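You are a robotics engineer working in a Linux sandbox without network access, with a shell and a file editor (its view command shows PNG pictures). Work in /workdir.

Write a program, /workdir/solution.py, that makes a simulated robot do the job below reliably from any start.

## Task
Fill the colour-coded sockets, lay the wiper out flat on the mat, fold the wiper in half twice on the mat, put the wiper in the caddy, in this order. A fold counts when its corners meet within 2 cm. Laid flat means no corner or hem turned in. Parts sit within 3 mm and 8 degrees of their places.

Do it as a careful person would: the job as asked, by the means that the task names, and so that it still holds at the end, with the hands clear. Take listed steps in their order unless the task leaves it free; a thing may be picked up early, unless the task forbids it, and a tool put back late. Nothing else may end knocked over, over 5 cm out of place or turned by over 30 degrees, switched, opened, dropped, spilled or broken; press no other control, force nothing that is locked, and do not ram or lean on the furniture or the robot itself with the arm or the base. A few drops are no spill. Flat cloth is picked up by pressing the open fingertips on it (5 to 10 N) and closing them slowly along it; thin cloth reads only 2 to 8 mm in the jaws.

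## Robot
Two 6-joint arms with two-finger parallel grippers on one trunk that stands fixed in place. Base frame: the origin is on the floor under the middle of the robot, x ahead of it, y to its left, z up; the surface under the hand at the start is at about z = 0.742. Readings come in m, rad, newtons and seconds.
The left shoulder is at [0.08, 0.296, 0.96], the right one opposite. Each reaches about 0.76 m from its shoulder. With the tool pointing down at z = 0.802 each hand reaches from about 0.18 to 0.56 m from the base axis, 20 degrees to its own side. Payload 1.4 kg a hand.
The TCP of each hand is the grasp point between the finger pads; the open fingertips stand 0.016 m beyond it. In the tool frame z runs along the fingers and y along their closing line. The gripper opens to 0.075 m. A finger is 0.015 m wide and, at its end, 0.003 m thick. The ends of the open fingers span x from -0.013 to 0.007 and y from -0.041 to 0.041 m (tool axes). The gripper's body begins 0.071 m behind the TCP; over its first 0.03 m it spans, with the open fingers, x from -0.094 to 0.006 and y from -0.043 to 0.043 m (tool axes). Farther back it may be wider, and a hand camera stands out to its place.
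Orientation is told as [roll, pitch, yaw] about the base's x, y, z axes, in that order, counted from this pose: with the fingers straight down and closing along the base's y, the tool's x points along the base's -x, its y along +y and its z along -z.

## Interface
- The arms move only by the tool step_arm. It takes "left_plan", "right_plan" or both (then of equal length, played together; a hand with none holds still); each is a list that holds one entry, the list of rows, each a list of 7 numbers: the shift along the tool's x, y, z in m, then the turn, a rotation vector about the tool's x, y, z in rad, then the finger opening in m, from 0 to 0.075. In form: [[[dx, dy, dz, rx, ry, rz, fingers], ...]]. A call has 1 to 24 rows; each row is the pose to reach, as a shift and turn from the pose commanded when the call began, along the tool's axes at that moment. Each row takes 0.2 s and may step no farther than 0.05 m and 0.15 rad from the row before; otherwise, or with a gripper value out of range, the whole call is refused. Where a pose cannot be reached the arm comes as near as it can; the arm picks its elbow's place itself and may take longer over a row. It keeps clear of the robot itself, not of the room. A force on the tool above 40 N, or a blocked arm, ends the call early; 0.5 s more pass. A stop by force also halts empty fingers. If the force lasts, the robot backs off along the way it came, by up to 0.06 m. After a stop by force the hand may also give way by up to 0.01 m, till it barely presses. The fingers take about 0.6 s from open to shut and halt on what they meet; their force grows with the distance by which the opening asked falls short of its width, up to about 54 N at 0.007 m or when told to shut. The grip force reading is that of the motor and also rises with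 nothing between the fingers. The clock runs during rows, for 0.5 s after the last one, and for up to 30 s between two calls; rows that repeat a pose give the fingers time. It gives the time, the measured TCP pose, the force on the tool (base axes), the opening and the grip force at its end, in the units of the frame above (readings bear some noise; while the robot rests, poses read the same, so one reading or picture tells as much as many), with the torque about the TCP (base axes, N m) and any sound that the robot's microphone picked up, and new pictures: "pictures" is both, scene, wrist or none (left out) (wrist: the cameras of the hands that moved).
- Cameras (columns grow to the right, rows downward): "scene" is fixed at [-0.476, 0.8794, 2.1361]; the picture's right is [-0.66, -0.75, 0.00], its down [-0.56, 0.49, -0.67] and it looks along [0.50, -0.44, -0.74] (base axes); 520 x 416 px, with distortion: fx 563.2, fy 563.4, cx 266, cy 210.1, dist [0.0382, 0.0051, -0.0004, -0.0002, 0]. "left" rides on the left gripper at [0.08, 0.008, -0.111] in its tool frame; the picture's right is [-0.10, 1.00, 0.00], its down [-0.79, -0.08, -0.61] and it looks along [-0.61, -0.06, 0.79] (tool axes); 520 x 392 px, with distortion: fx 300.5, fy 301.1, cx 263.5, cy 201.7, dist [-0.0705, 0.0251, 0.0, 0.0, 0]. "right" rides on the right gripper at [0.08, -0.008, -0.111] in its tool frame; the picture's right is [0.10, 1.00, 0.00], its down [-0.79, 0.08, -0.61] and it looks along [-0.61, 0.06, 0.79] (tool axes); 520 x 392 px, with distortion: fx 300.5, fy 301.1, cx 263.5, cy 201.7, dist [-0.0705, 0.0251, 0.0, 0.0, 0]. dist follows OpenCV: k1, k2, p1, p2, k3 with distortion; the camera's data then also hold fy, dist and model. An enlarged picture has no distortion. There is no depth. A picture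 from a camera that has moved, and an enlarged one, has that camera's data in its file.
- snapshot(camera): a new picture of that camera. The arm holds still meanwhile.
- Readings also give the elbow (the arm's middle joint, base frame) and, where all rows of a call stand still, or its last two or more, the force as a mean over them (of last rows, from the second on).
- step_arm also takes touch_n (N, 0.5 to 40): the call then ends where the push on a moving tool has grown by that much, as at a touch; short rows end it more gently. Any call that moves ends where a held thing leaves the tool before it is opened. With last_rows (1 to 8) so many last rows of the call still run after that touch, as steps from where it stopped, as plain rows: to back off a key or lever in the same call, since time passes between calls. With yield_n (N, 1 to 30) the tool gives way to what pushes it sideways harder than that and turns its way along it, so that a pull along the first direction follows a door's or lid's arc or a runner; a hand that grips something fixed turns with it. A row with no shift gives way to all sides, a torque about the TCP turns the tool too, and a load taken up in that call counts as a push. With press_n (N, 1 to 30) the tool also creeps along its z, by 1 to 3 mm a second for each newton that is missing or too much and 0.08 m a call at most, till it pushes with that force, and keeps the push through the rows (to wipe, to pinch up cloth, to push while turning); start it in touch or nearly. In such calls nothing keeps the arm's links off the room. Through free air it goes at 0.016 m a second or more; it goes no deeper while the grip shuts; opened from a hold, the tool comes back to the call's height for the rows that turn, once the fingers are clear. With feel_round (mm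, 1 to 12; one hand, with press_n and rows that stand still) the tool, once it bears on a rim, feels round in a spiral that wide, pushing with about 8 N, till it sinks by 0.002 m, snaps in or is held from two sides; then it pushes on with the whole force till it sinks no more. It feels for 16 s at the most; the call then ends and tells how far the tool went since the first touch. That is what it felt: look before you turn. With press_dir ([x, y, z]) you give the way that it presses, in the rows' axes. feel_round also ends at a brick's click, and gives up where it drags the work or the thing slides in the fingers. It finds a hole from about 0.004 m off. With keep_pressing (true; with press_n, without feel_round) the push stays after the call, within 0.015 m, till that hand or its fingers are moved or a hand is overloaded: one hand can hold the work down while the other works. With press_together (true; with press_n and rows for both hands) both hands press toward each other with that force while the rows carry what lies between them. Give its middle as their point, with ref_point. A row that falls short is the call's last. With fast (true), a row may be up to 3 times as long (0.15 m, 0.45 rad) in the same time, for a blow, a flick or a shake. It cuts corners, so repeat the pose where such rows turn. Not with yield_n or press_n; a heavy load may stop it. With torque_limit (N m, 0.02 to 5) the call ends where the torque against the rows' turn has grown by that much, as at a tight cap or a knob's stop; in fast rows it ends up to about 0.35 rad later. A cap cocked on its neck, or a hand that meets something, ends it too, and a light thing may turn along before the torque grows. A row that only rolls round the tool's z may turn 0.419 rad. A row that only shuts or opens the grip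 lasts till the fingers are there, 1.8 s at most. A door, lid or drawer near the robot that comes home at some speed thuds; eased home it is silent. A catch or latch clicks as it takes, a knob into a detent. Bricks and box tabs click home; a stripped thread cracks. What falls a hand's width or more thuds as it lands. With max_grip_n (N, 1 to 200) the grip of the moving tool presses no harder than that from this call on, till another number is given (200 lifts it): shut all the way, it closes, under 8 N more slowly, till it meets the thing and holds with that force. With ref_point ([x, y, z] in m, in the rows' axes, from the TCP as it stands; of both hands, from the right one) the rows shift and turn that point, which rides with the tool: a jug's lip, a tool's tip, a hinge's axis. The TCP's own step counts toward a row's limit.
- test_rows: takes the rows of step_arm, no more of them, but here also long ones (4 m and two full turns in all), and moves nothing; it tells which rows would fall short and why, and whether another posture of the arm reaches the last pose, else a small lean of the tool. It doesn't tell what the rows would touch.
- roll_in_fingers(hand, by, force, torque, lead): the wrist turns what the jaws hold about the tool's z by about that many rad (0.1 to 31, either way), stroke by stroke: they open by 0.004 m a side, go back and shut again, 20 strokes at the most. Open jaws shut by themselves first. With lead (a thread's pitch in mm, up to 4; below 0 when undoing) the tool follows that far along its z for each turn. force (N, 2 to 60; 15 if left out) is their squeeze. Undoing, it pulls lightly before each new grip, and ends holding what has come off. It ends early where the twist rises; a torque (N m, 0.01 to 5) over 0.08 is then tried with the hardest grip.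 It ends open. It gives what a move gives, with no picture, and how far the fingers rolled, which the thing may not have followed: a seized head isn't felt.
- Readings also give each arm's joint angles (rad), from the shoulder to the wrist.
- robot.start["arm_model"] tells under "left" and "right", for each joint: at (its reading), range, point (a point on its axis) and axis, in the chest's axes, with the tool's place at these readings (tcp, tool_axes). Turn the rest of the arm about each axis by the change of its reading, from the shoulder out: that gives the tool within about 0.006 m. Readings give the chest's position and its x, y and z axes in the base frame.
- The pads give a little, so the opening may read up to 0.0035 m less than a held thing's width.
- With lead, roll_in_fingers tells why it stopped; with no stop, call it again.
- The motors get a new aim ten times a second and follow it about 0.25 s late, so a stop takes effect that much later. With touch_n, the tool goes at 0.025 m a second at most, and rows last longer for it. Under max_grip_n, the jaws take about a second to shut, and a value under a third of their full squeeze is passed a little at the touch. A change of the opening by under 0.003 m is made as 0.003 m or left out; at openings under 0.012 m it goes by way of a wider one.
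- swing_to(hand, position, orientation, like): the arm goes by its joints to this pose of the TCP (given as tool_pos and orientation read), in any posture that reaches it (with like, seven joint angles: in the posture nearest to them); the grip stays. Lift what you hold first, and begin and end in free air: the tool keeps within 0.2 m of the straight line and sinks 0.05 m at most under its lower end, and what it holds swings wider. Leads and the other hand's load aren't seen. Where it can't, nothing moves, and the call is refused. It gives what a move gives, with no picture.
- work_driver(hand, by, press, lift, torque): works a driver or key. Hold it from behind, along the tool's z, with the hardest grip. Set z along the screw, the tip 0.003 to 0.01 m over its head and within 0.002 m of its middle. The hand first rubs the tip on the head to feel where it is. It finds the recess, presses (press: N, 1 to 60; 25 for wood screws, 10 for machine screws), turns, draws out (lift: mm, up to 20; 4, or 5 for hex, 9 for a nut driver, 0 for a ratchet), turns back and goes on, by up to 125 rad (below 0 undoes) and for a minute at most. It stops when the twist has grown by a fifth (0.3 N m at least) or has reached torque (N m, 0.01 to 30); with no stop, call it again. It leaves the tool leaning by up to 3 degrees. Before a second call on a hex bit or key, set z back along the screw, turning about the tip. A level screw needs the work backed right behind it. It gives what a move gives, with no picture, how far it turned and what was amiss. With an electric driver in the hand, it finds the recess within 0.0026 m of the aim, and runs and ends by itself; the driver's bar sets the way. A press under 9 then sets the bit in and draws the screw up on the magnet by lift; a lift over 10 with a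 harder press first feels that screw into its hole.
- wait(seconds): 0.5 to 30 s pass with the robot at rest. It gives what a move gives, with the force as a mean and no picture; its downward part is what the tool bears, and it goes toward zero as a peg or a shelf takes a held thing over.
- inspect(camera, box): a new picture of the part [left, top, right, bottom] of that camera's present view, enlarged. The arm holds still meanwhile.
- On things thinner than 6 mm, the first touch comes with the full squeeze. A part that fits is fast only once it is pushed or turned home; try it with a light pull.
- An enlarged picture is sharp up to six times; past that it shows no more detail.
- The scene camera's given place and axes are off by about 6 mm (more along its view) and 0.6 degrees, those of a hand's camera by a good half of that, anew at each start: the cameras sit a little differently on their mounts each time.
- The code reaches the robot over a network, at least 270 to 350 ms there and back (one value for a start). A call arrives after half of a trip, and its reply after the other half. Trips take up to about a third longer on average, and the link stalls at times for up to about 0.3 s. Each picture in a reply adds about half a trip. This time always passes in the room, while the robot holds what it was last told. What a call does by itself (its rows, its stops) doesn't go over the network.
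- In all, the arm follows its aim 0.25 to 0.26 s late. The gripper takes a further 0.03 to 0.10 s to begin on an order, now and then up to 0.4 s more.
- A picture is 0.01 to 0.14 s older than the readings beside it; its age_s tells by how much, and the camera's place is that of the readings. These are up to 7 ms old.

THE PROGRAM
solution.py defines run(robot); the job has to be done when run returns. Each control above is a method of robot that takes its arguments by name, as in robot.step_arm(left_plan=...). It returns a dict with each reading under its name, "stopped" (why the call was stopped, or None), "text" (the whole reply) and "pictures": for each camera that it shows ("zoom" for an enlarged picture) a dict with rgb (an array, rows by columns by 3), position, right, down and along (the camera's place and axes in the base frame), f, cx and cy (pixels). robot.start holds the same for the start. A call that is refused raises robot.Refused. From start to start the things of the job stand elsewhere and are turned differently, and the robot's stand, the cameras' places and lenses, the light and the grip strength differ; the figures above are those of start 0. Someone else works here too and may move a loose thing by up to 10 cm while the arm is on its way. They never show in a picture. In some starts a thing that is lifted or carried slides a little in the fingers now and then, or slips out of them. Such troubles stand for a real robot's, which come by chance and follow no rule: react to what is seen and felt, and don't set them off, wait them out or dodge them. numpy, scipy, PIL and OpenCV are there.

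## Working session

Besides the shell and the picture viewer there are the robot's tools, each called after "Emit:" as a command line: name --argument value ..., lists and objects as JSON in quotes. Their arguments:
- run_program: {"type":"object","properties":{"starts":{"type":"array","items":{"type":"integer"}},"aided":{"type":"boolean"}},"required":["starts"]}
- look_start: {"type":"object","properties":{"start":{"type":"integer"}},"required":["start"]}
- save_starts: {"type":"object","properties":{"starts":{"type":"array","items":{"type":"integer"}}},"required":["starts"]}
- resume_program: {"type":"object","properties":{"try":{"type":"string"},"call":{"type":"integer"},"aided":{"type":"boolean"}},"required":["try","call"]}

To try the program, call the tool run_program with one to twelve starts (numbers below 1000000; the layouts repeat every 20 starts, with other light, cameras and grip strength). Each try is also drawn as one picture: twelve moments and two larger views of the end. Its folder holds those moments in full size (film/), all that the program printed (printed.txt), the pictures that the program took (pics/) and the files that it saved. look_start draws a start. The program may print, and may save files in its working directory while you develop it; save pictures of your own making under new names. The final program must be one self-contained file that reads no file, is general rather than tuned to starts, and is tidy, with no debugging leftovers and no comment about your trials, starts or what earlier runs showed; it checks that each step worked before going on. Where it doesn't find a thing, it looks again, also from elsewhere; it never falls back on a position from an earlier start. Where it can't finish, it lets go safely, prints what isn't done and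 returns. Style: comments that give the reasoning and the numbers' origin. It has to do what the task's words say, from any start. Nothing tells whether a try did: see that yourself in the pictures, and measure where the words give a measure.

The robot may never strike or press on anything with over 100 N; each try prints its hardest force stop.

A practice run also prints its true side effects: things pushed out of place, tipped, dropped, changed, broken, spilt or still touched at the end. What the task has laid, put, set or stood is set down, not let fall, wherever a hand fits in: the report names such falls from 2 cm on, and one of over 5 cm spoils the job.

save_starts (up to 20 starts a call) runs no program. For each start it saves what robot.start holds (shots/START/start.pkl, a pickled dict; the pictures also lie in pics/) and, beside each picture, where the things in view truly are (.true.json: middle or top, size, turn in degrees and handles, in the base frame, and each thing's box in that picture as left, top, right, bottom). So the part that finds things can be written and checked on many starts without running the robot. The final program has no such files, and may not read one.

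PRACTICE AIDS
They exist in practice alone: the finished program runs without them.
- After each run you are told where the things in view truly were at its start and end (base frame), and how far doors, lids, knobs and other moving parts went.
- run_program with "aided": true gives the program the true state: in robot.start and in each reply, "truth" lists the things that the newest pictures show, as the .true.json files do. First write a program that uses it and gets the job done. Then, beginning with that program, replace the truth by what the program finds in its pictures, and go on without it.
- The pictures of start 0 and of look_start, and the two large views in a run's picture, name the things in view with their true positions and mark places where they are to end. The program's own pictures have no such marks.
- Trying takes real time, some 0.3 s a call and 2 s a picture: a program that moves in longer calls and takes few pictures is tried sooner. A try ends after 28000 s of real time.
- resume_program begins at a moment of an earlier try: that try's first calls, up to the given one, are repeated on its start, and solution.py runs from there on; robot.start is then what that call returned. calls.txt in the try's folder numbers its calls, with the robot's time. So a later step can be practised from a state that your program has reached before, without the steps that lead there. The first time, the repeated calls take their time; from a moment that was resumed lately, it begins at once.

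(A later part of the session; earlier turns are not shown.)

```bash
cd /workdir && cat src/20_arm.py src/15_vision.py
```

```text
# ---------------------------------------------------------------------------------------------
# The arms: joint model, calibration and motion
# ---------------------------------------------------------------------------------------------

JOINTS = [0, 1, 3, 4, 5, 6]     # of the seven angles read, the third belongs to no joint
DEG = np.pi / 180

# What is unknown of an arm, as (typical value, spread); both come from fitting this model to
# pictures of the mat's grid.  The wrist's zero points are by far the largest part.
ERRORS = np.array(
    [(0, s * DEG) for s in (0.7, 0.7, 0.7, 4, 2, 3)]                    # 0-5   joint zeros
    + [(0, s) for s in (0.02, 0.015, 0.004)]                            # 6-8   place of the arm's foot
    + [(0, 0.4 * DEG), (-0.9 * DEG, 0.3 * DEG)]                         # 9-10  lean of that foot
    + [(0, s) for s in (0.003, 0.003, 0.005)]                           # 11-13 camera on its mount
    + [(0, 0.3 * DEG)] * 3                                              # 14-16 turn of that camera
    + [(0.33 * DEG, 0.15 * DEG)] * 2                                    # 17-18 wrist sag per N m
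    + [(0.16 * DEG, 0.06 * DEG)])                                       # 19    half the gears' play
STIFFNESS = np.array([80, 80, 80, 12, 12, 12])   # N m per rad, from pressing on the mat
# The open fingers' corners that the camera sees outermost: the opening and one finger's thickness apart.
APEXES = np.array([[0.0065, -0.039, -0.0012], [0.0065, 0.039, -0.0012]])
# Hulls of a shut finger and of the gripper's body, from the fingertips, as the hand's camera shows them.
FINGER = np.array([(x, y, z) for z, far, thick in ((0.001, -0.004, 0.004), (-0.08, -0.068, 0.028))
                   for x in (0.0075, far) for y in (-0.001, thick)])
PALM = np.array([(x, y, z) for x, z, half in ((0.01, -0.073, 0.068), (-0.06, -0.065, 0.068), (-0.06, -0.125, 0.07),
                                              (0.01, -0.11, 0.05)) for y in (-half, half)])
DECK = 0.16, 0.865      # the front and the top of the robot's own deck, as the hands' cameras show them


def hand_room(p, R, opening, points):
    """How far a hand at this pose, with its camera, stays from the nearest of the points."""
    x, y, z = ((np.reshape(points, (-1, 3)) - p) @ R).T
    y, up = np.abs(y), np.maximum(-z, 0)

    def outside(*gaps):
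        return np.linalg.norm([np.maximum(np.maximum(low, high), 0) for low, high in gaps], axis=0)

    # A finger is a wedge: going up, it gains 0.7 mm in breadth and 0.32 mm in thickness per mm.
    finger = outside((-0.013 - 0.7 * up - x, x - 0.008), (opening / 2 - y, y - opening / 2 - 0.003 - 0.32 * up),
                     (z, up - 0.09))
    body = outside((-0.094 - x, x - 0.01), (y - 0.07, 0), (0.072 - up, 0))
    camera = outside((-x, x - 0.11), (y - 0.035, 0), (0.105 - up, 0))
    return np.min([finger, body, camera], initial=1.0)


class Arm:
    """Turns what one arm reads into where its hand truly is, and back."""

    def __init__(self, start, name):
        self.name = name
        self.side = 1 if name == "left" else -1
        model = start["arm_model"][name]
        origin, axes = np.array(start["chest position"]), np.array(start["chest axes"]).T
        self.home = np.array(model["at"])[JOINTS]
        self.limits = np.array(model["range"])[JOINTS]
        self.pivots = origin + np.array(model["point"])[JOINTS] @ axes.T
        self.axes = unit(np.array(model["axis"])[JOINTS] @ axes.T)
        self.home_R = orthonormal(axes @ np.array(model["tool_axes"]).T)
        self.home_p = origin + axes @ model["tcp"] + self.home_R @ TIP
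        self.foot = self.pivots[0, :2]

        self.errors = ERRORS[:, 0].copy()
        self.sightings = []         # (joint angles, their last directions, camera as read, camera as seen)
        self.apex_rays = None       # directions of the open fingertips in the camera's frame
        self.q = self.home
        self.way = np.zeros(6)
        self.read(start)
        self.command = self.read_p, self.read_R
        self.anchored = False       # whether the command is known exactly
        self.gap = OPEN
        camera = Camera(start["pictures"][name])
        self.lens = camera
        self.mount_p = self.read_R.T @ (camera.p - self.read_p)
        self.mount_R = self.read_R.T @ camera.R

    def read(self, reply):
        def value(key):
            return np.array(reply[f"{self.name}_{key}"], float)

        q = value("joint angles")[JOINTS]
        self.way = np.clip(self.way + (q - self.q) / 0.003, -1, 1)     # the play is crossed in about 0.006 rad
        self.q = q
        self.read_R = Rotation.from_euler("xyz", value("orientation")).as_matrix() @ DOWN
        self.read_p = value("tool_pos") + self.read_R @ TIP
        self.force = value("ft_force")
        self.width = float(value("finger_gap"))

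    def chain(self, q):
        """Fingertip pose, joint axes and joint points at the angles q (which may be stacked)."""
        R, t = np.eye(3), np.zeros(3)
        axes, pivots = [], []
        for j in range(6):
            axes.append(np.broadcast_to(R @ self.axes[j], q.shape[:-1] + (3,)))
            pivots.append(np.broadcast_to(R @ self.pivots[j] + t, q.shape[:-1] + (3,)))
            R = R @ turn((q[..., j, None] - self.home[j]) * self.axes[j])
            t = pivots[-1] - R @ self.pivots[j]
        return R @ self.home_p + t, R @ self.home_R, np.stack(axes, -2), np.stack(pivots, -2)

    def correct(self, p, R, q, way=0.0, errors=None):
        """The true fingertip pose for a pose read at the angles q."""
        e = self.errors if errors is None else errors
        p0, R0, axes, pivots = self.chain(q)
        # The hand's weight (about 0.7 kg, 0.1 m behind the tips, and two 0.4 kg motors) bends the
        # wrist and, where it outweighs friction, settles which side of its play a joint rests on.
        arm = 0.7 * ((p0 + R0 @ [-0.04, 0, -0.106])[..., None, :] - pivots)
        arm[..., 3, :] += 0.4 * (pivots[..., 4, :] + pivots[..., 5, :] - 2 * pivots[..., 3, :])
        arm[..., 4, :] += 0.4 * (pivots[..., 5, :] - pivots[..., 4, :])
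        load = (np.cross(arm, -9.81 * UP) * axes).sum(-1) * [1, 0, 0, 1, 1, 1]
        play = e[19] * np.tanh((load - 0.05 * way) / 0.04) * [1, 0, 0, 1, 1, 1]
        p1, R1, _, _ = self.chain(q + e[:6] + load * [0, 0, 0, e[17], e[18], 0] + play)
        lean = turn([e[9], e[10], 0])
        change = lean @ R1 @ np.swapaxes(R0, -1, -2)
        p1 = self.pivots[0] + (p1 - self.pivots[0]) @ lean.T + e[6:9]
        return p1 + (change @ (p - p0)[..., None])[..., 0], change @ R

    @property
    def pose(self):
        return self.correct(self.read_p, self.read_R, self.q, self.way)

    def mount(self, errors=None):
        """The camera's true place and axes in the fingertips' frame."""
        e = self.errors if errors is None else errors
        return self.mount_p + e[11:14], turn(e[14:17]) @ self.mount_R

    def camera_at(self, p, R, camera=None):
        """This hand's camera with the fingertips truly at the given pose."""
        mount_p, mount_R = self.mount()
        return (camera or self.lens).placed(p + R @ mount_p, R @ mount_R)

    def pose_of(self, camera):
        """The fingertip pose that goes with a true pose of this hand's camera."""
        mount_p, mount_R = self.mount()
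        R = camera.R @ mount_R.T
        return camera.p - R @ mount_p, R

    def true_camera(self, picture):
        camera = Camera(picture)
        R = camera.R @ self.mount_R.T
        p = camera.p - R @ self.mount_p
        true = self.camera_at(*self.correct(p, R, self.q, self.way), camera)
        true.reading = self.q, self.way, p, R
        true.clear = self.unhidden(camera, self.width)
        if true.p[0] < DECK[0] + 0.02:      # from here the deck may be in the way
            size = camera.rgb.shape[1::-1]
            pixels = plane_grid(np.divide(size, 2), np.divide(size, 2), 4).transpose(1, 0, 2)
            past_deck = (true.on_plane(pixels, DECK[1])[..., 0] > DECK[0] + 0.003).astype(np.uint8)
            true.clear &= cv2.resize(past_deck, size) > 0
        return true

    def unhidden(self, camera, opening):
        """The pixels of this hand's camera that its own gripper leaves free."""
        view = self.camera_at(np.zeros(3), np.eye(3), camera)
        hidden = np.zeros(camera.rgb.shape[:2], np.uint8)
        for corners in (FINGER + [0, opening / 2, 0], (FINGER + [0, opening / 2, 0]) * [1, -1, 1], PALM):
            cv2.fillConvexPoly(hidden, cv2.convexHull(np.round(view.pixel(corners)).astype(np.int32)), 1)
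        return hidden == 0

    def learn(self, seen):
        """Refits the errors with one more picture whose true pose is known."""
        self.sightings.append((*seen.reading, seen.p, seen.R))
        self.refit()

    def refit(self):
        q, way, p, R, seen_p, seen_R = map(np.array, zip(*self.sightings))

        def misfit(scaled, trust):
            e = ERRORS[:, 0] + scaled * ERRORS[:, 1]
            true_p, true_R = self.correct(p, R, q, way, e)
            mount_p, mount_R = self.mount(e)
            # A grid picture gives the camera's pose to about 0.5 mm and 0.1 degrees.
            each = np.hstack([(true_p + true_R @ mount_p - seen_p) / 0.0005,
                              rotvec(true_R @ mount_R @ np.swapaxes(seen_R, 1, 2)) / (0.1 * DEG)])
            rest = [scaled]
            if self.apex_rays is not None:
                rays = self.apex_rays @ mount_R.T
                rays = rays / rays[:, 2:]
                apex = mount_p + rays.mean(0) * np.ptp(APEXES[:, 1]) / np.ptp(rays[:, 1])
                rest.append((apex - APEXES.mean(0)) / [0.0005, 0.0004, 0.0008])
            return np.concatenate([(each * trust[:, None]).ravel(), *rest])

        scaled, trust = (self.errors - ERRORS[:, 0]) / ERRORS[:, 1], np.ones(len(q))
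        for _ in range(3):      # pictures that disagree with the others count for less each round
            scaled = least_squares(misfit, scaled, args=(trust,), max_nfev=4).x
            each = misfit(scaled, np.ones(len(q)))[:6 * len(q)].reshape(-1, 6)
            trust = 1 / np.sqrt(1 + (each ** 2).mean(1) / 4)
        self.errors = ERRORS[:, 0] + scaled * ERRORS[:, 1]

    def solve(self, p, R, q=None):
        """Joint angles, as read, that truly put the fingertips at the pose; None if out of reach."""
        q = self.q if q is None else q
        for _ in range(25):
            p0, R0, axes, pivots = self.chain(q)
            p1, R1 = self.correct(p0, R0, q)
            miss = np.r_[p - p1, 0.2 * rotvec(R @ R1.T)]        # 0.2 m: about the hand's length
            if np.linalg.norm(miss) < 1e-4:
                return q
            jacobian = np.vstack([np.cross(axes, p0 - pivots).T, 0.2 * axes.T])
            step = np.linalg.solve(jacobian.T @ jacobian + 1e-5 * np.eye(6), jacobian.T @ miss)
            moved = np.clip(q + step * min(1, 0.5 / np.abs(step).max()), *self.limits.T)
            moved[2] = max(moved[2], 0.3)       # the elbow is straight at about 0.24 rad; stay above it
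            if np.abs(moved - q).max() < 1e-5:
                break
            q = moved
        return None

    def strain(self, q, force):
        """By how much the soft joints must be commanded past q to press straight down with a force."""
        p, _, axes, pivots = self.chain(q)
        return -force * np.cross(axes, p - pivots)[:, 2] / STIFFNESS

    def ease(self, p, R):
        """How far (rad) the pose keeps every joint from its end and the elbow from straight."""
        q = self.solve(p, R, self.home)
        if q is None:
            return -1.0
        return min((q - self.limits[:, 0]).min(), (self.limits[:, 1] - q).min(), (q[2] - 0.45) / 2)

    def least_lean(self, points, axes, least=0.0):
        """The smallest lean for which the hand, turned to axes(lean), reaches all the points; else 0.7."""
        for lean in np.arange(least, 0.66, 0.075):
            if all(self.ease(p, axes(lean)) > 0.03 for p in points):
                return lean
        return 0.7

    def least_tilt(self, points, yaw, least=0.0, roll=0.0):
        return self.least_lean(points, lambda tilt: tool(yaw, tilt, roll), least)

    def outward(self, point):
        """The direction in which the arm points when it reaches for a point."""
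        return angle_of(np.asarray(point)[:2] - self.foot)


class Rig:
    """Both arms and the robot's calls, in true coordinates."""

    def __init__(self, robot):
        self.robot = robot
        self.left, self.right = self.arms = Arm(robot.start, "left"), Arm(robot.start, "right")
        self.scene = Camera(robot.start["pictures"]["scene"])
        self.mat = None             # the mat's middle, once it is found

    def step(self, rows, **options):
        """One call of step_arm; `rows` maps each arm that moves to its rows."""
        plans = {f"{arm.name}_plan": [[[float(v) for v in row] for row in plan]] for arm, plan in rows.items()}
        reply = self.robot.step_arm(**plans, pictures="none", **options)
        for arm in self.arms:
            arm.read(reply)
        for arm, plan in rows.items():
            arm.gap = float(plan[-1][6])
        return reply

    def follow(self, paths, **options):
        """Runs each arm through its list of (place, axes, opening), all lists equally long.

        A fourth entry, if there is one, is a force (N) with which the tips are to press down there.
        Returns why the robot stopped early, or None.
        """
        aims = {}
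        for arm, path in paths.items():
            q, aims[arm] = arm.q, []
            for p, R, gap, *press in path:
                q = arm.solve(p, R, q)
                if q is None:
                    raise Unfinished(f"the {arm.name} hand can't reach {np.round(p, 3)}")
                p, R = arm.chain(q + arm.strain(q, sum(press)))[:2]
                aims[arm].append((p - R @ TIP, R, gap))
        rows = {arm: [(arm.command[0] - arm.command[1] @ TIP, arm.command[1], arm.gap)] for arm in aims}
        for i in range(len(path)):      # rows longer than the robot takes (0.05 m, 0.15 rad) are split
            pairs = {arm: (rows[arm][-1], aims[arm][i]) for arm in aims}
            count = int(max(max(dist(a[0], b[0]) / 0.048, np.linalg.norm(rotvec(a[1].T @ b[1])) / 0.145)
                            for a, b in pairs.values())) + 1
            for arm, (a, b) in pairs.items():
                rows[arm] += [(*between(a, b, (k + 1) / count), b[2]) for k in range(count)]
        for first in range(0, len(rows[arm]) - 1, 24):
            plans = {}
            for arm, plan in rows.items():
                p0, R0, _ = plan[first]
                plans[arm] = [[*(R0.T @ (p - p0)), *rotvec(R0.T @ R), gap] for p, R, gap in plan[first + 1:first + 25]]
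            reply = self.step(plans, **options)
            stopped = reply["stopped"] or ("a row fell short" if "short" in reply["text"] else None)
            for arm, plan in rows.items():
                p, R, _ = plan[:first + 25][-1]
                arm.command = p + R @ TIP, R
            if stopped:
                # After a stop the robot takes the places reached as its command, for both arms.
                for arm in self.arms if reply["stopped"] else rows:
                    arm.command, arm.anchored = (arm.read_p, arm.read_R), False
                return stopped
        return None

    def line(self, goals, pace=0.04, hold=0):
        """Straight paths from the commanded poses to the goals, in rows of at most `pace` m."""
        starts, count = {}, 1
        for arm, (p, R, _) in goals.items():
            q = arm.solve(*arm.correct(*arm.command, arm.q))
            starts[arm] = p0, R0 = arm.correct(*arm.command, arm.q if q is None else q)
            count = max(count, dist(p, p0) / pace, np.linalg.norm(rotvec(R0.T @ R)) / min(0.12, 6 * pace))
        shares = np.r_[np.linspace(0, 1, int(np.ceil(count)) + 1)[1:], np.ones(hold)]
        paths = {}
        for arm, (p, R, gap) in goals.items():
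            paths[arm] = [(*between(starts[arm], (p, R), s), arm.gap if gap is None else gap) for s in shares]
        return paths

    def move(self, goals, pace=0.04, hold=0, **options):
        """Moves arms straight to their (place, axes, opening); an opening of None stays."""
        return self.follow(self.line(goals, pace, hold), **options)

    def fly(self, goals, pace=0.04, hold=0, **options):
        """A move that ends in free air, and must not be stopped."""
        stopped = self.move(goals, pace, hold, **options)
        if stopped:
            raise Unfinished(f"a move was cut short: {stopped}")
        for arm, (p, _, _) in goals.items():
            if not arm.anchored and p[2] > MAT_Z + 0.07:
                self.anchor(arm)

    def withdraw(self, arms, height, pace=0.04):
        """Raises hands to a height; straight up, unless that is out of reach."""
        goals = {}
        for arm in arms:
            p, R = arm.pose
            for back in np.arange(0, 0.15, 0.015):
                goals[arm] = at(p[:2] - back * heading(arm.outward(p)), max(p[2], height)), R, None
                if arm.ease(*goals[arm][:2]) > 0:
                    break
        self.fly(goals, pace)

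    def anchor(self, arm):
        """Rows count from the last command, which a stop leaves uncertain; a swing names it outright."""
        p, R = arm.command
        try:
            reply = self.robot.swing_to(hand=arm.name, position=(p - R @ TIP).tolist(), like=np.insert(arm.q, 2, 0).tolist(),
                                        orientation=Rotation.from_matrix(R @ DOWN).as_euler("xyz").tolist())
        except self.robot.Refused:
            return
        arm.read(reply)
        arm.anchored = True

    def allows(self, arm, poses):
        """Whether the robot would take a hand through these poses; it keeps it clear of its own body."""
        (p0, R0), q, rows = arm.command, arm.q, []
        for p, R in poses:
            q = arm.solve(p, R, q)
            if q is None:
                return False
            p, R = arm.chain(q)[:2]
            rows.append([float(v) for v in (*(R0.T @ (p - R @ TIP - p0 + R0 @ TIP)), *rotvec(R0.T @ R), arm.gap)])
        return "short" not in self.robot.test_rows(**{f"{arm.name}_plan": [rows]})["text"]

    def grip(self, openings, rows=3, **options):
        """Sets the fingers without moving the arms."""
        return self.step({arm: [[0] * 6 + [gap]] * rows for arm, gap in openings.items()}, **options)

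    def look(self, arm, box=None):
        """A picture from a hand, enlarged to `box` if given, with the camera's true pose."""
        if arm.q[2] < 0.75:     # a picture is older than its pose, and a nearly straight arm swings on for a second
            arm.read(self.robot.wait(seconds=1.2))
        if box is None:
            return arm.true_camera(self.robot.snapshot(camera=arm.name)["pictures"][arm.name])
        return arm.true_camera(self.robot.inspect(camera=arm.name, box=[int(v) for v in box])["pictures"]["zoom"])


# ---------------------------------------------------------------------------------------------
# Colours and edges
# ---------------------------------------------------------------------------------------------

def tints(rgb):
    """log(red / green) and log(green / blue): light and shade change them little."""
    red, green, blue = np.moveaxis(np.log(np.asarray(rgb, np.float32) + 8), -1, 0)
    return red - green, green - blue


def colour_masks(rgb):
    """Where a picture shows each of the five colours of the code.

    Their tints are about: red (1, 0.3), green (-0.5, 0.6), blue (-0.3, -0.4), yellow (0.3, 1),
    brown (0.25, 0.45).  Brown lies so near the table's (0.13, 0.22) that it is judged against it.
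    """
    a, b = tints(smooth(rgb, 0.7))
    table = (a > 0.03) & (a < 0.2) & (b > 0.1) & (b < 0.32) & (rgb[..., 0] > 90)
    table_a, table_b = (np.median(a[table]), np.median(b[table])) if table.mean() > 0.03 else (0.13, 0.22)
    warmer = 0.5 * (a - table_a) + 0.87 * (b - table_b)
    yellow = (b > 0.48) & (a > 0.05) & (b - a > 0.3)
    return {"red": (a > 0.5) & (a > b), "green": (a < -0.08) & (b > 0.25), "blue": b < -0.17, "yellow": yellow,
            "brown": (warmer > 0.12) & (b <= 0.6) & (a > 0.35 * b) & (a < 1.1 * b)}


def edge_profile(camera, pixels, normals, reach):
    """How sharply the colour changes along each normal, at half-pixel steps within `reach`."""
    if not hasattr(camera, "shades"):
        rgb = smooth(camera.rgb, 0.8)
        camera.shades = np.stack([0.7 * np.log(rgb.mean(-1) + 8), *tints(rgb)], -1)
    steps = np.arange(-reach - 1, reach + 1.01, 0.5)
    spots = pixels[:, None] + steps[:, None] * normals[:, None]
    shades = sample(camera.shades, spots)
    seen = sample(camera.clear, spots) > 0.99
    change = np.linalg.norm(shades[:, 4:] - shades[:, :-4], axis=-1)
    return steps[2:-2], change * (seen[:, 4:] & seen[:, :-4])


def fit_edges(camera, model, guess, spread, reaches):
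    """Fits a wire model to the edges in a picture.

    model(x) gives points on its edges and points a little farther along them.  x stays near `guess`
    by `spread`; edges are sought within each of `reaches` (m) in turn.  Returns x and the share
    of the points in view that lie on an edge.
    """
    guess, spread = np.array(guess, float), np.array(spread, float)
    x, share = guess, 0.0
    for reach in reaches:
        points, onward = model(x)
        pixels = camera.pixel(points)
        normals = unit(across(camera.pixel(onward) - pixels) + 1e-9)
        scale = camera.f / np.median(dist(points, camera.p))        # pixels per metre
        steps, change = edge_profile(camera, pixels, normals, max(2, round(reach * scale)))
        # Of two edges the nearer is the likelier, however strong the other is.
        peaks = (change[:, 1:-1] >= change[:, :-2]) & (change[:, 1:-1] > change[:, 2:]) & (change[:, 1:-1] > 0.04)
        worth = peaks * np.sqrt(np.minimum(change[:, 1:-1], 0.4)) * (1 - 0.5 * (steps[1:-1] / steps[-1]) ** 2)
        best, each = worth.argmax(1) + 1, np.arange(len(pixels))
        low, top, high = (change[each, best + k] for k in (-1, 0, 1))
        offsets = steps[best] + 0.25 * (high - low) / np.maximum(2 * top - low - high, 1e-6)
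        found = worth.any(1)
        if found.sum() < 12:
            return x, 0.0
        targets = (pixels + offsets[:, None] * normals)[found]
        width = max(0.5, 0.2 * reach * scale)

        def gaps(x):
            return ((camera.pixel(model(x)[0][found]) - targets) * normals[found]).sum(1)

        def misfit(z):
            # Neighbouring points err alike, so each counts for a third.  Far ones are other edges.
            u = gaps(guess + z * spread) / width
            return np.r_[u / np.sqrt(3 * (1 + u * u / 2)), z]

        x = guess + spread * least_squares(misfit, (x - guess) / spread, diff_step=None, max_nfev=6).x
        in_view = (sample(camera.clear, pixels) > 0.99).sum()
        share = (np.abs(gaps(x)) < max(0.8, 0.0004 * scale)).sum() / max(in_view, found.sum())
    return x, share
```

```bash
cd /workdir && cat src/30_mat.py src/50_parts.py
```

```text
# ---------------------------------------------------------------------------------------------
# The mat: its printed grid is the ruler by which both arms are calibrated
# ---------------------------------------------------------------------------------------------

MAT_HALF = np.array([0.235, 0.21])      # 9 by 8 cells and a border of 1 cm
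CELL = 0.05
GRID_PHASE = np.array([CELL / 2, 0.0])  # with 9 cells along x, the middle lies between two lines


def mat_colour(rgb, strict=1.15):
    red, green, blue = np.moveaxis(np.asarray(rgb, np.float32), -1, 0)
    return (green > strict * red + 3) & (blue > (0.5 + strict / 2) * red + 3) & (green > 0.8 * blue)


def table_colour(rgb):
    red, green, blue = np.moveaxis(np.asarray(rgb, np.float32), -1, 0)
    return (red > 1.1 * blue) & (green > 1.03 * blue) & (green > 0.7 * red) & (red > 0.95 * green) & (red > 80)


def grid_line_pixels(rgb):
    """Sub-pixel points on the mat's thin bright lines, and the lines' directions there."""
    grey = smooth(rgb[..., :2].mean(-1), 1.2)
    gx, gy = cv2.Sobel(grey, -1, 1, 0) / 8, cv2.Sobel(grey, -1, 0, 1) / 8
    xx, yy, xy = (cv2.Sobel(grey, -1, *order) / 4 for order in ((2, 0), (0, 2), (1, 1)))
    bend = (xx + yy) / 2 - np.hypot((xx - yy) / 2, xy)          # strongly negative across a bright line
    normal = 0.5 * np.arctan2(2 * xy, xx - yy) + np.pi / 2
    nx, ny = np.cos(normal), np.sin(normal)
    crest = -(gx * nx + gy * ny) / np.minimum(bend, -1e-3)
    good = ~grown(~mat_colour(cv2.medianBlur(rgb, 11)), 1) & (bend < -1.2)
    good &= np.maximum(np.abs(crest * nx), np.abs(crest * ny)) < 0.55
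    good[:3] = good[-3:] = good[:, :3] = good[:, -3:] = False
    v, u = np.nonzero(good)
    return np.stack([u + (crest * nx)[good], v + (crest * ny)[good]], 1), np.stack([-ny[good], nx[good]], 1)


def fit_grid(camera, middle):
    """The camera as the grid shows it, given the mat's middle; None if too little grid is seen.

    The grid repeats, so the place returned is the fitting one nearest to the camera's given place.
    """
    pixels, tangents = grid_line_pixels(camera.rgb)
    if len(pixels) < 400:
        return None
    rays = unit(camera.ray(pixels))
    normals = unit(np.cross(rays, camera.ray(pixels + tangents)))
    fixed = (np.abs(normals[:, 0]) < np.abs(normals[:, 1])).astype(int)    # the coordinate a line holds fixed

    # The turn first: each straight piece spans a plane with the camera that must hold the x or y axis.
    usable = np.abs(normals[:, :2]).min(1) < 0.3
    cells = np.round(pixels).astype(int)
    planes, runs, weights, straight = [], [], [], np.zeros(len(pixels), bool)
    for axis in (0, 1):
        chosen = np.nonzero(usable & (fixed == axis))[0]
        mask = np.zeros(camera.rgb.shape[:2], np.uint8)
        mask[cells[chosen, 1], cells[chosen, 0]] = 1
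        pieces = cv2.connectedComponents(mask)[1][cells[chosen, 1], cells[chosen, 0]]
        for piece in np.nonzero(np.bincount(pieces) >= 12)[0]:
            members = chosen[pieces == piece]
            _, spread, vt = np.linalg.svd(rays[members], full_matrices=False)
            if spread[2] / np.sqrt(len(members)) < 0.5 / camera.f:
                planes.append(vt[2])
                runs.append(1 - axis)
                weights.append(min(len(members), 50) / 30)
                straight[members] = True
    if min(runs.count(0), runs.count(1)) < 6:
        return None
    planes, w = np.array(planes), np.zeros(3)
    for scale in (0.05, 0.01):
        w = least_squares(lambda w: (planes @ turn(w).T)[np.arange(len(runs)), runs] * weights, w,
                          loss="cauchy", f_scale=scale).x

    # Then the height at which the lines fall 5 cm apart, and their phase.
    keep = straight & ((rays @ turn(w).T)[:, 2] < -0.3)
    pixels, tangents, rays, fixed = pixels[keep], tangents[keep], rays[keep], fixed[keep]
    each = np.arange(len(rays))

    def slope(w, rays):
        d = rays @ turn(w).T
        return (d[:, :2] / -d[:, 2:])[each, fixed]

    s = slope(w, rays)
    heights = camera.p[2] - MAT_Z + np.arange(-0.025, 0.025, 0.001)
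    waves = np.exp(2j * np.pi * heights[:, None] * s / CELL) / (1 + s * s)
    sums = np.stack([waves[:, fixed == axis].sum(1) for axis in (0, 1)], 1)
    best = np.abs(sums).sum(1).argmax()
    origin = middle + GRID_PHASE
    shift = wrap(origin - np.angle(sums[best]) / (2 * np.pi) * CELL - camera.p[:2], CELL)
    step = np.r_[shift, MAT_Z + heights[best] - camera.p[2], w]

    # Last, all six together, on distances in pixels.
    per_pixel = heights[best] * np.abs(slope(w, camera.ray(pixels + across(tangents))) - s) + 1e-5

    def misfit(step):
        p = camera.p + step[:3]
        return wrap((p[:2] - origin)[fixed] + (p[2] - MAT_Z) * slope(step[3:], rays), CELL) / per_pixel

    for scale in (2.0, 0.5):
        step = least_squares(misfit, step, loss="cauchy", f_scale=scale, x_scale=0.01).x
    good = np.abs(misfit(step)) < 1
    p = camera.p + step[:3]
    lines = np.round(((p[:2] - origin)[fixed] + (p[2] - MAT_Z) * slope(step[3:], rays)) / CELL)
    counts = [np.unique(lines[good & (fixed == axis)], return_counts=True)[1] for axis in (0, 1)]
    if good.mean() < 0.85 or min((c > 25).sum() for c in counts) < 3:
        return None
    return camera.nudged(step)


def mat_evidence(cameras, middle):
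    """By how many whole cells the mat's middle is off, judged from where mat and bare table are seen."""
    points = plane_grid(middle, MAT_HALF + 3 * CELL, 0.005)
    votes = np.zeros(points.shape[:2])
    for camera in cameras:
        rgb = cv2.medianBlur(camera.rgb, 5)
        votes += camera.sample(mat_colour(rgb, 1.3).astype(float) - table_colour(rgb), at(points, MAT_Z))
    shifts = plane_grid((0, 0), 3 * CELL, CELL).reshape(-1, 2)
    scores = [votes[(np.abs(points - middle - shift) < MAT_HALF).all(-1)].sum() for shift in shifts]
    return shifts[np.argmax(scores)]


def find_fingertips(arm, cameras):
    """The directions in which a camera sees its own fingertips, from enlarged pictures over the mat."""
    # The fingers are grey and stay put.  The mat is teal, and its lines and glare are bright and move.
    greys = [(tints(rgb)[0] > -0.12) & (rgb[..., 1] < 150) for rgb in (smooth(c.rgb, 1) for c in cameras)]
    finger = opened(np.mean(greys, axis=0) > 0.7, 2)
    found = []
    for u, v in np.round(arm.camera_at(np.zeros(3), np.eye(3), cameras[0]).pixel(APEXES)).astype(int):
        # The mount is off by up to 8 mm, which is 40 enlarged pixels.
        left, top = max(u - 55, 0), max(v - 50, 0)
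        pieces = ndimage.label(finger[top:v + 70, left:u + 55])[0]
        rows, columns = np.nonzero((pieces > 0) & (pieces == np.bincount(pieces[-1], minlength=2)[1:].argmax() + 1))
        # A tip is about 20 pixels wide, 15 below its end; anything else is a misreading.
        if len(rows) < 200 or rows.min() < 5 or not 12 < (rows == rows.min() + 15).sum() < 30:
            return None
        found.append([left + columns[rows < rows.min() + 5].mean(), top + rows.min() - 0.5])
    return cameras[0].ray(found) @ cameras[0].R


def park(rig, *arms):
    """Takes hands up and out to their own sides, where they hide nothing and are in nobody's way."""
    if min(arm.pose[0][2] for arm in arms) < 0.85:      # the parts reach up to 0.83
        rig.withdraw(arms, 0.86)
    rig.fly({arm: (np.array([0.27, 0.42 * arm.side, 0.93]), tool(0), None) for arm in arms})


def calibrate(rig):
    """Finds the mat and, from pictures of its grid, the errors of both arms and their cameras."""
    park(rig, *rig.arms)
    scene = Camera(rig.robot.snapshot(camera="scene")["pictures"]["scene"])
    points = plane_grid((0.45, 0.0), (0.4, 0.6), 0.01)
    seen = opened(scene.sample(mat_colour(cv2.medianBlur(scene.rgb, 5), 1.3), at(points, MAT_Z)) > 0.5, 2)
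    # If the scene camera can't see it, the first views are aimed at the table ahead.
    middle = np.percentile(points[seen], [3, 97], axis=0).mean(0) if seen.sum() > 200 else np.array([0.45, 0.0])

    # Ahead, to the arm's side, height, yaw toward the other side, tilt and roll: views that turn
    # each wrist joint both ways.  The later ones stand in for views that show too little grid.
    views = [(-0.17, 0.04, 0.94, 0.3, 0.0, 0.0), (-0.03, 0.10, 0.88, 0.7, 0.45, 0.0),
             (-0.08, 0.06, 0.87, 1.45, 0.15, 0.15), (-0.16, -0.02, 0.87, 1.0, -0.1, -0.2),
             (-0.17, 0.12, 0.86, -0.2, 0.15, 0.15), (-0.11, 0.08, 0.87, 0.6, 0.0, 0.0),
             (-0.14, 0.0, 0.92, 0.8, 0.1, 0.0), (-0.2, 0.1, 0.9, 0.3, 0.2, -0.1), (-0.1, 0.14, 0.9, 1.1, 0.2, 0.0)]
    for arm in (rig.right, rig.left):
        cameras, tips = [], []
        between_tips = arm.camera_at(np.zeros(3), np.eye(3)).pixel(APEXES).mean(0)
        for ahead, aside, z, yaw, tilt, roll in views:
            p = at(middle + [ahead, aside * arm.side], z)
            R = tool(-yaw * arm.side, tilt, roll * arm.side)
            for _ in range(8):          # a view that is out of reach is taken from nearer by
                if arm.ease(p, R) < 0.05:
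                    p[:2] -= 0.015 * heading(arm.outward(p))
            p[0] = max(p[0], 0.27)      # keeps the camera off the robot's own deck
            if arm.ease(p, R) < 0.02:
                continue
            rig.fly({arm: (p, R, OPEN)}, hold=1)
            camera = rig.look(arm)
            seen = fit_grid(camera, middle)
            if seen is None:
                continue
            if not cameras:
                # The first view settles which cell is which.  For the first arm it also places the
                # mat, and with that the frame in which everything else is measured.
                if rig.mat is None:
                    middle = middle - (seen.p - camera.p)[:2]
                    seen = seen.placed(at(camera.p, seen.p[2]), seen.R)
                    middle = rig.mat = middle + mat_evidence([seen], middle)
                else:
                    seen = seen.placed(seen.p - at(mat_evidence([seen], middle), 0), seen.R)
            cameras.append(seen)
            arm.learn(seen)
            if len(cameras) >= 3:
                tips.append(rig.look(arm, np.r_[between_tips - [108, 81], between_tips + [108, 81]]))
            if len(cameras) >= 6:
                arm.apex_rays = find_fingertips(arm, tips)
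                if arm.apex_rays is not None:
                    break
        if len(cameras) < 4 or np.any(np.abs(mat_evidence(cameras, middle)) > CELL / 2):
            raise Unfinished(f"the {arm.name} camera can't make out the mat's grid")
        arm.refit()
        park(rig, arm)


# ---------------------------------------------------------------------------------------------
# The parts and the caddy, and how they are found
# ---------------------------------------------------------------------------------------------

class Part:
    """A round part.  Its pose is its foot's middle and the direction from there to its top."""

    def __init__(self, name, colour, rings, paint, crisp):
        self.name, self.colour = name, colour
        self.rings = np.array(rings) / 1000     # (height, radius) from the foot up
        self.paint = paint                      # between rings: 1 the code's colour, 0 another, 2 either
        self.crisp = crisp                      # the rings that show as sharp edges
        self.radius, self.height = self.rings[0, 1], self.rings[-1, 0]
        painted = [self.rings[i:i + 2, 0] for i, kind in enumerate(paint) if kind == 1]
        self.middle = (np.min(painted) + np.max(painted)) / 2
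        self.foot = self.axis = None
        self.seated = False
        self.mishaps = 0

    def circles(self, camera, foot, axis, angles):
        """Points on all rings, at angles counted from the side that faces the camera."""
        side = unit(np.cross(axis, camera.p - foot))
        spokes = np.cos(angles)[..., None] * np.cross(side, axis) + np.sin(angles)[..., None] * side
        return foot + self.rings[:, :1, None] * axis + self.rings[:, 1:, None] * spokes

    def wire(self, camera, foot, axis):
        """Its outline and the near halves of its rings, as fit_edges takes them."""
        away = np.linalg.norm(np.cross(axis, camera.p - foot))
        rim = np.arccos(np.minimum(self.rings[:, 1:] / away, 0.9))       # where the view grazes each ring
        arcs = [self.circles(camera, foot, axis, rim * np.linspace(-0.9, 0.9, 17) + d)[self.crisp] for d in (0, 0.01)]
        sides = self.circles(camera, foot, axis, rim * [-1, 1])
        edges = [[points.reshape(-1, 3) for points in arcs]]
        for i, length in enumerate(np.diff(self.rings[:, 0])):
            shares = np.linspace(0, 1, int(length / 0.002) + 2)[1:-1, None, None]
            edges.append([(sides[i] + (shares + d) * (sides[i + 1] - sides[i])).reshape(-1, 3) for d in (0, 0.01)])
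        return tuple(np.concatenate(points) for points in zip(*edges))

    def surface(self):
        """Points about 1 cm apart on the part where it now is."""
        heights = np.linspace(0, self.height, 9)
        radii = np.interp(heights, *self.rings.T)
        side = unit(np.cross(self.axis, [0.3, 0.5, 0.8]))
        spokes = turn(np.linspace(0, 2 * np.pi, 10, endpoint=False)[:, None] * self.axis) @ side
        spokes = np.r_[spokes, np.zeros((1, 3))]
        return (self.foot + heights[:, None, None] * self.axis + radii[:, None, None] * spokes).reshape(-1, 3)

    def sunk(self):
        """What shows of it when it stands in its socket."""
        other = copy.copy(self)
        other.rings = np.maximum(self.rings, [STRIP_Z - TRAY_Z, 0])
        return other

    def overlap(self, camera, foot, axis):
        """How well (0 to 1) a pose explains where a picture shows this part's colour.

        Also gives the share of the part that is in view, and the shift (pixels) that would help.
        """
        if not hasattr(camera, "colours"):
            camera.colours = colour_masks(camera.rgb)
        rings = camera.pixel(self.circles(camera, foot, axis, np.linspace(0, 2 * np.pi, 12, endpoint=False)))
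        margin = 0.3 * np.ptp(rings[0], axis=0).max()
        low = np.clip(rings.min((0, 1)) - margin, 0, camera.clear.shape[::-1]).astype(int)
        high = np.clip(rings.max((0, 1)) + margin, 0, camera.clear.shape[::-1]).astype(int)
        if not camera.inside(rings).any():
            return 0.0, 0.0, np.zeros(2)
        drawn = np.zeros((high - low)[::-1], np.uint8)
        for i in range(len(self.paint))[::1 if (camera.p - foot) @ axis > self.middle else -1]:    # far ones first
            hull = cv2.convexHull(np.round((rings[i:i + 2].reshape(-1, 2) - low) * 16).astype(np.int32))
            cv2.fillConvexPoly(drawn, hull, self.paint[i], shift=4)
        window = np.s_[low[1]:high[1], low[0]:high[0]]
        counts = camera.clear[window] & (drawn != 2)
        expected, seen = counts & (drawn == 1), counts & camera.colours[self.colour][window]
        pieces = ndimage.label(seen)[0]
        touching = np.unique(pieces[seen & (drawn > 0)])
        if len(touching):       # a patch that stands apart is another thing, such as the socket's label
            seen = np.isin(pieces, touching)
        in_view = sample(camera.clear, rings).mean() ** 2
        if not expected.any() or not seen.any():
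            return 0.0, in_view, np.zeros(2)
        # The best shift lays the most of the colour where it belongs.
        half = np.array(drawn.shape) // 3
        pattern = np.float32([0, 1, 0.4])[drawn]
        fits = cv2.matchTemplate(np.pad(seen, np.c_[half, half]).astype(np.float32), pattern, cv2.TM_CCORR)
        shift = (np.argwhere(fits > 0.98 * fits.max()).mean(0) - half)[::-1]
        return (expected & seen).sum() / (expected | seen).sum(), in_view, shift

    def pose_at(self, xy, floor, direction=None):
        """Standing at xy, or lying with its coloured middle there and its top toward a direction."""
        if direction is None:
            return at(xy, floor), UP
        axis = at(heading(direction), 0)
        return at(xy, floor + self.radius) - self.middle * axis, axis

    def centred(self, camera, foot, axis, limit):
        """Slides a pose level, by `limit` at most, onto the colour in a picture: (match, in view, foot)."""
        middle = start = foot + self.middle * axis
        for rounds in range(3):
            match, in_view, shift = self.overlap(camera, middle - self.middle * axis, axis)
            if match < 0.05 or rounds == 2:
                return match, in_view, middle - self.middle * axis
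            step = at(camera.on_plane(camera.pixel(middle) + shift, start[2]) - start[:2], 0)
            middle = start + step * min(1, limit / (np.linalg.norm(step) + 1e-9))

    def refined(self, camera, foot, axis, limit=0.006):
        """A nearly known pose on a level floor, fitted to one picture: (score, foot, axis)."""
        foot = self.centred(camera, foot, axis, limit)[2]
        middle = self.middle * axis

        def pose(x):
            turned = turn([0, 0, x[2]])
            return foot + [x[0], x[1], 0] + middle - turned @ middle, turned @ axis

        x, share = fit_edges(camera, lambda x: self.wire(camera, *pose(x)), [0, 0, 0], [0.003, 0.003, 0.2],
                             [0.004, 0.002, 0.001])
        return (self.overlap(camera, *pose(x))[0] + share) / 2, *pose(x)

    def locate(self, cameras, floor_at):
        """The pose, standing or lying, that agrees best with all the pictures; two Nones if none does.

        From one place a standing part can look like a lying one; from two it can't.
        """
        matches = []
        for camera in cameras:
            self.overlap(camera, camera.p + camera.R[:, 2], UP)
            mask = opened(camera.colours[self.colour] & camera.clear, 1)
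            _, _, stats, middles = cv2.connectedComponentsWithStats(mask.astype(np.uint8))
            for area, pixel in zip(stats[1:, cv2.CC_STAT_AREA], middles[1:]):
                distance = dist(at(camera.on_plane(pixel, TABLE_Z), TABLE_Z), camera.p)
                # The colour shows over 1.5 to 30 square cm, whichever way a part faces.
                if distance > 0.6 or not 1.5e-4 < area * (distance / camera.f) ** 2 < 30e-4:
                    continue
                for floor in {floor_at(camera.on_plane(pixel, TABLE_Z + z)) for z in (0.01, 0.025, 0.04)}:
                    for direction in (None, *np.arange(0, 2 * np.pi, np.pi / 8)):
                        xy = camera.on_plane(pixel, floor + (self.middle if direction is None else self.radius))
                        foot, axis = self.pose_at(xy, floor, direction)
                        match, in_view, foot = self.centred(camera, foot, axis, 0.02)
                        if match > 0.35 and in_view > 0.5 and floor_at(foot + self.middle * axis) == floor:
                            # Views agree to 5 mm.  A pose that few of them show starts with a doubt.
                            votes = [self.centred(other, foot, axis, 0.005)[:2] for other in cameras] + [(0.3, 0.4)]
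                            votes, weights = np.transpose(votes)
                            matches.append((votes @ weights / weights.sum() + 0.1 * axis[2], camera, foot, axis))
        # The colour alone doesn't tell top from foot; the edges of the whole shape do.
        fits = []
        for agreement, camera, foot, axis in sorted(matches, key=lambda match: -match[0])[:6]:
            score, foot, axis = self.refined(camera, foot, axis)
            fits.append((agreement + score, foot, axis))
        score, foot, axis = max(fits, key=lambda fit: fit[0], default=(0, None, None))
        return (foot, axis) if score > 0.95 else (None, None)       # true matches reach 1.2 to 1.8


def kit():
    """The five parts, measured in close pictures (mm)."""
    gauge = [(0, 9.9), (44, 9.9), (45, 5.5), (65, 5.5)], (1, 1, 0), [0, 1, 3]
    return [Part("wax stick", "blue", [(0, 11.4), (34.7, 11.4), (61, 11.4)], (0, 1), [0, 1, 2]),
            Part("red gauge", "red", *gauge), Part("green gauge", "green", *gauge),
            Part("tip brush", "brown", [(0, 11), (48.5, 11), (49.5, 8), (71, 9.7)], (1, 1, 2), [0, 1]),
            Part("oil dropper", "yellow", [(0, 13.5), (24, 13.5), (44, 13.5), (52, 13.5), (63, 6.5), (84, 2.7)],
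                 (1, 2, 1, 1, 0), [0, 4])]


STRIP_Z = TABLE_Z + 0.024       # the top of the socket strip and of the tray's rim
TRAY_Z = TABLE_Z + 0.004        # the floor of the tray and of the sockets
PITCH = 0.04
LABEL_HALF = np.array([0.005, 0.013])
LABEL_AHEAD = -0.024            # from its socket, along the caddy
CADDY_BOX = np.array([[-0.033, -0.108], [0.297, 0.108]])    # from the middle socket: along, across
TRAY_BOX = np.array([[0.031, -0.1], [0.289, 0.1]])


def find_labels(camera):
    """The colour labels in a picture, as (colour, place, direction of the long side)."""
    points = plane_grid(camera.on_plane(camera.pixel(camera.p + camera.R[:, 2]), STRIP_Z), 0.3, 0.001)
    pixels = camera.pixel(at(points, STRIP_Z)).astype(np.float32)
    a, b = tints(cv2.remap(camera.rgb, pixels, None, cv2.INTER_LINEAR))
    seen = cv2.remap(camera.clear.astype(np.uint8), pixels, None, cv2.INTER_NEAREST) > 0
    pieces = ndimage.label(opened((np.hypot(a, b) > 0.2) & seen, 1))[0]
    labels = []
    for number, window in enumerate(ndimage.find_objects(pieces), 1):
        piece = pieces[window] == number
        if 170 < piece.sum() < 400:         # 26 by 10 mm, give or take the blur
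            spots = points[window][piece]
            spread, axes = np.linalg.eigh(np.cov(spots.T))
            if np.all(np.abs(np.sqrt(3 * spread) - LABEL_HALF) < 0.0017) and piece.sum() > 1e7 * np.sqrt(spread.prod()):
                u, v = np.median(a[window][piece]), np.median(b[window][piece])
                colour = "blue" if v < -0.15 else "green" if u < 0 else "red" if u > v else \
                    "yellow" if v > 0.58 else "brown"
                labels.append((colour, spots.mean(0), axes[:, 1]))
    return labels


class Caddy:
    """The caddy's pose, given by its middle socket and the direction from there into the tray."""

    def __init__(self):
        self.origin, self.yaw = None, 0.0
        self.slots = None       # for each colour, how many pitches its socket lies to the left of the middle

    def place(self, local, pose=None):
        x, y, yaw = (*self.origin, self.yaw) if pose is None else pose
        local = np.asarray(local, float)
        return [x, y] + local[..., :1] * heading(yaw) + local[..., 1:] * across(heading(yaw))

    def local(self, xy):
        return (np.asarray(xy)[..., :2] - self.origin) @ np.c_[heading(self.yaw), across(heading(self.yaw))]

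    def socket(self, part):
        return self.place([0, self.slots[part.colour] * PITCH])

    def within(self, box, xy, margin=0.0):
        local = self.local(xy)
        return ((local > box[0] - margin) & (local < box[1] + margin)).all(-1)

    def read_code(self, cameras):
        """Finds the row of five labels, and which colour is where; says whether it could."""
        labels = [label for camera in cameras for label in find_labels(camera)]
        for _, middle, along in labels:
            along = along * np.sign(along[1])       # the caddy's front faces the robot
            row = {}
            for colour, place, _ in labels:
                slot = round((place - middle) @ along / PITCH)
                if abs(slot) <= 2 and dist(place, middle + slot * PITCH * along) < 0.008:
                    row[colour] = slot
            if sorted(row.values()) == [-2, -1, 0, 1, 2]:
                self.slots = row
                return any([self.sight(camera) for camera in cameras])
        return False

    def sight(self, camera):
        """Takes the pose from a picture that shows two labels or more; says whether it did."""
        labels = find_labels(camera)
        poses = []
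        for colour, place, along in labels:
            for other, there, _ in labels:
                gap = (self.slots[other] - self.slots[colour]) * PITCH
                if gap > 0 and abs(dist(place, there) - gap) < 0.004 and abs(unit(there - place) @ along) > 0.97:
                    yaw = angle_of(there - place) - np.pi / 2
                    poses.append((gap, *self.place([-LABEL_AHEAD, -self.slots[colour] * PITCH], (*place, yaw)), yaw))
        if not poses:
            return False
        *origin, self.yaw = max(poses)[1:]
        self.origin = np.array(origin)
        return True

    def wire(self, pose):
        """The outlines of the labels, as fit_edges takes them."""
        corners = LABEL_HALF * [[-1, -1], [-1, 1], [1, 1], [1, -1], [-1, -1]]
        ring = np.concatenate([np.linspace(a, b, count)[1:-1]
                               for a, b, count in zip(corners, corners[1:], (12, 7, 12, 7))])
        onward = ring + 0.001 * (np.abs(ring) < LABEL_HALF - 1e-6)
        middles = np.array([[[LABEL_AHEAD, slot * PITCH]] for slot in self.slots.values()])
        return tuple(at(self.place((middles + points).reshape(-1, 2), pose), STRIP_Z) for points in (ring, onward))
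```

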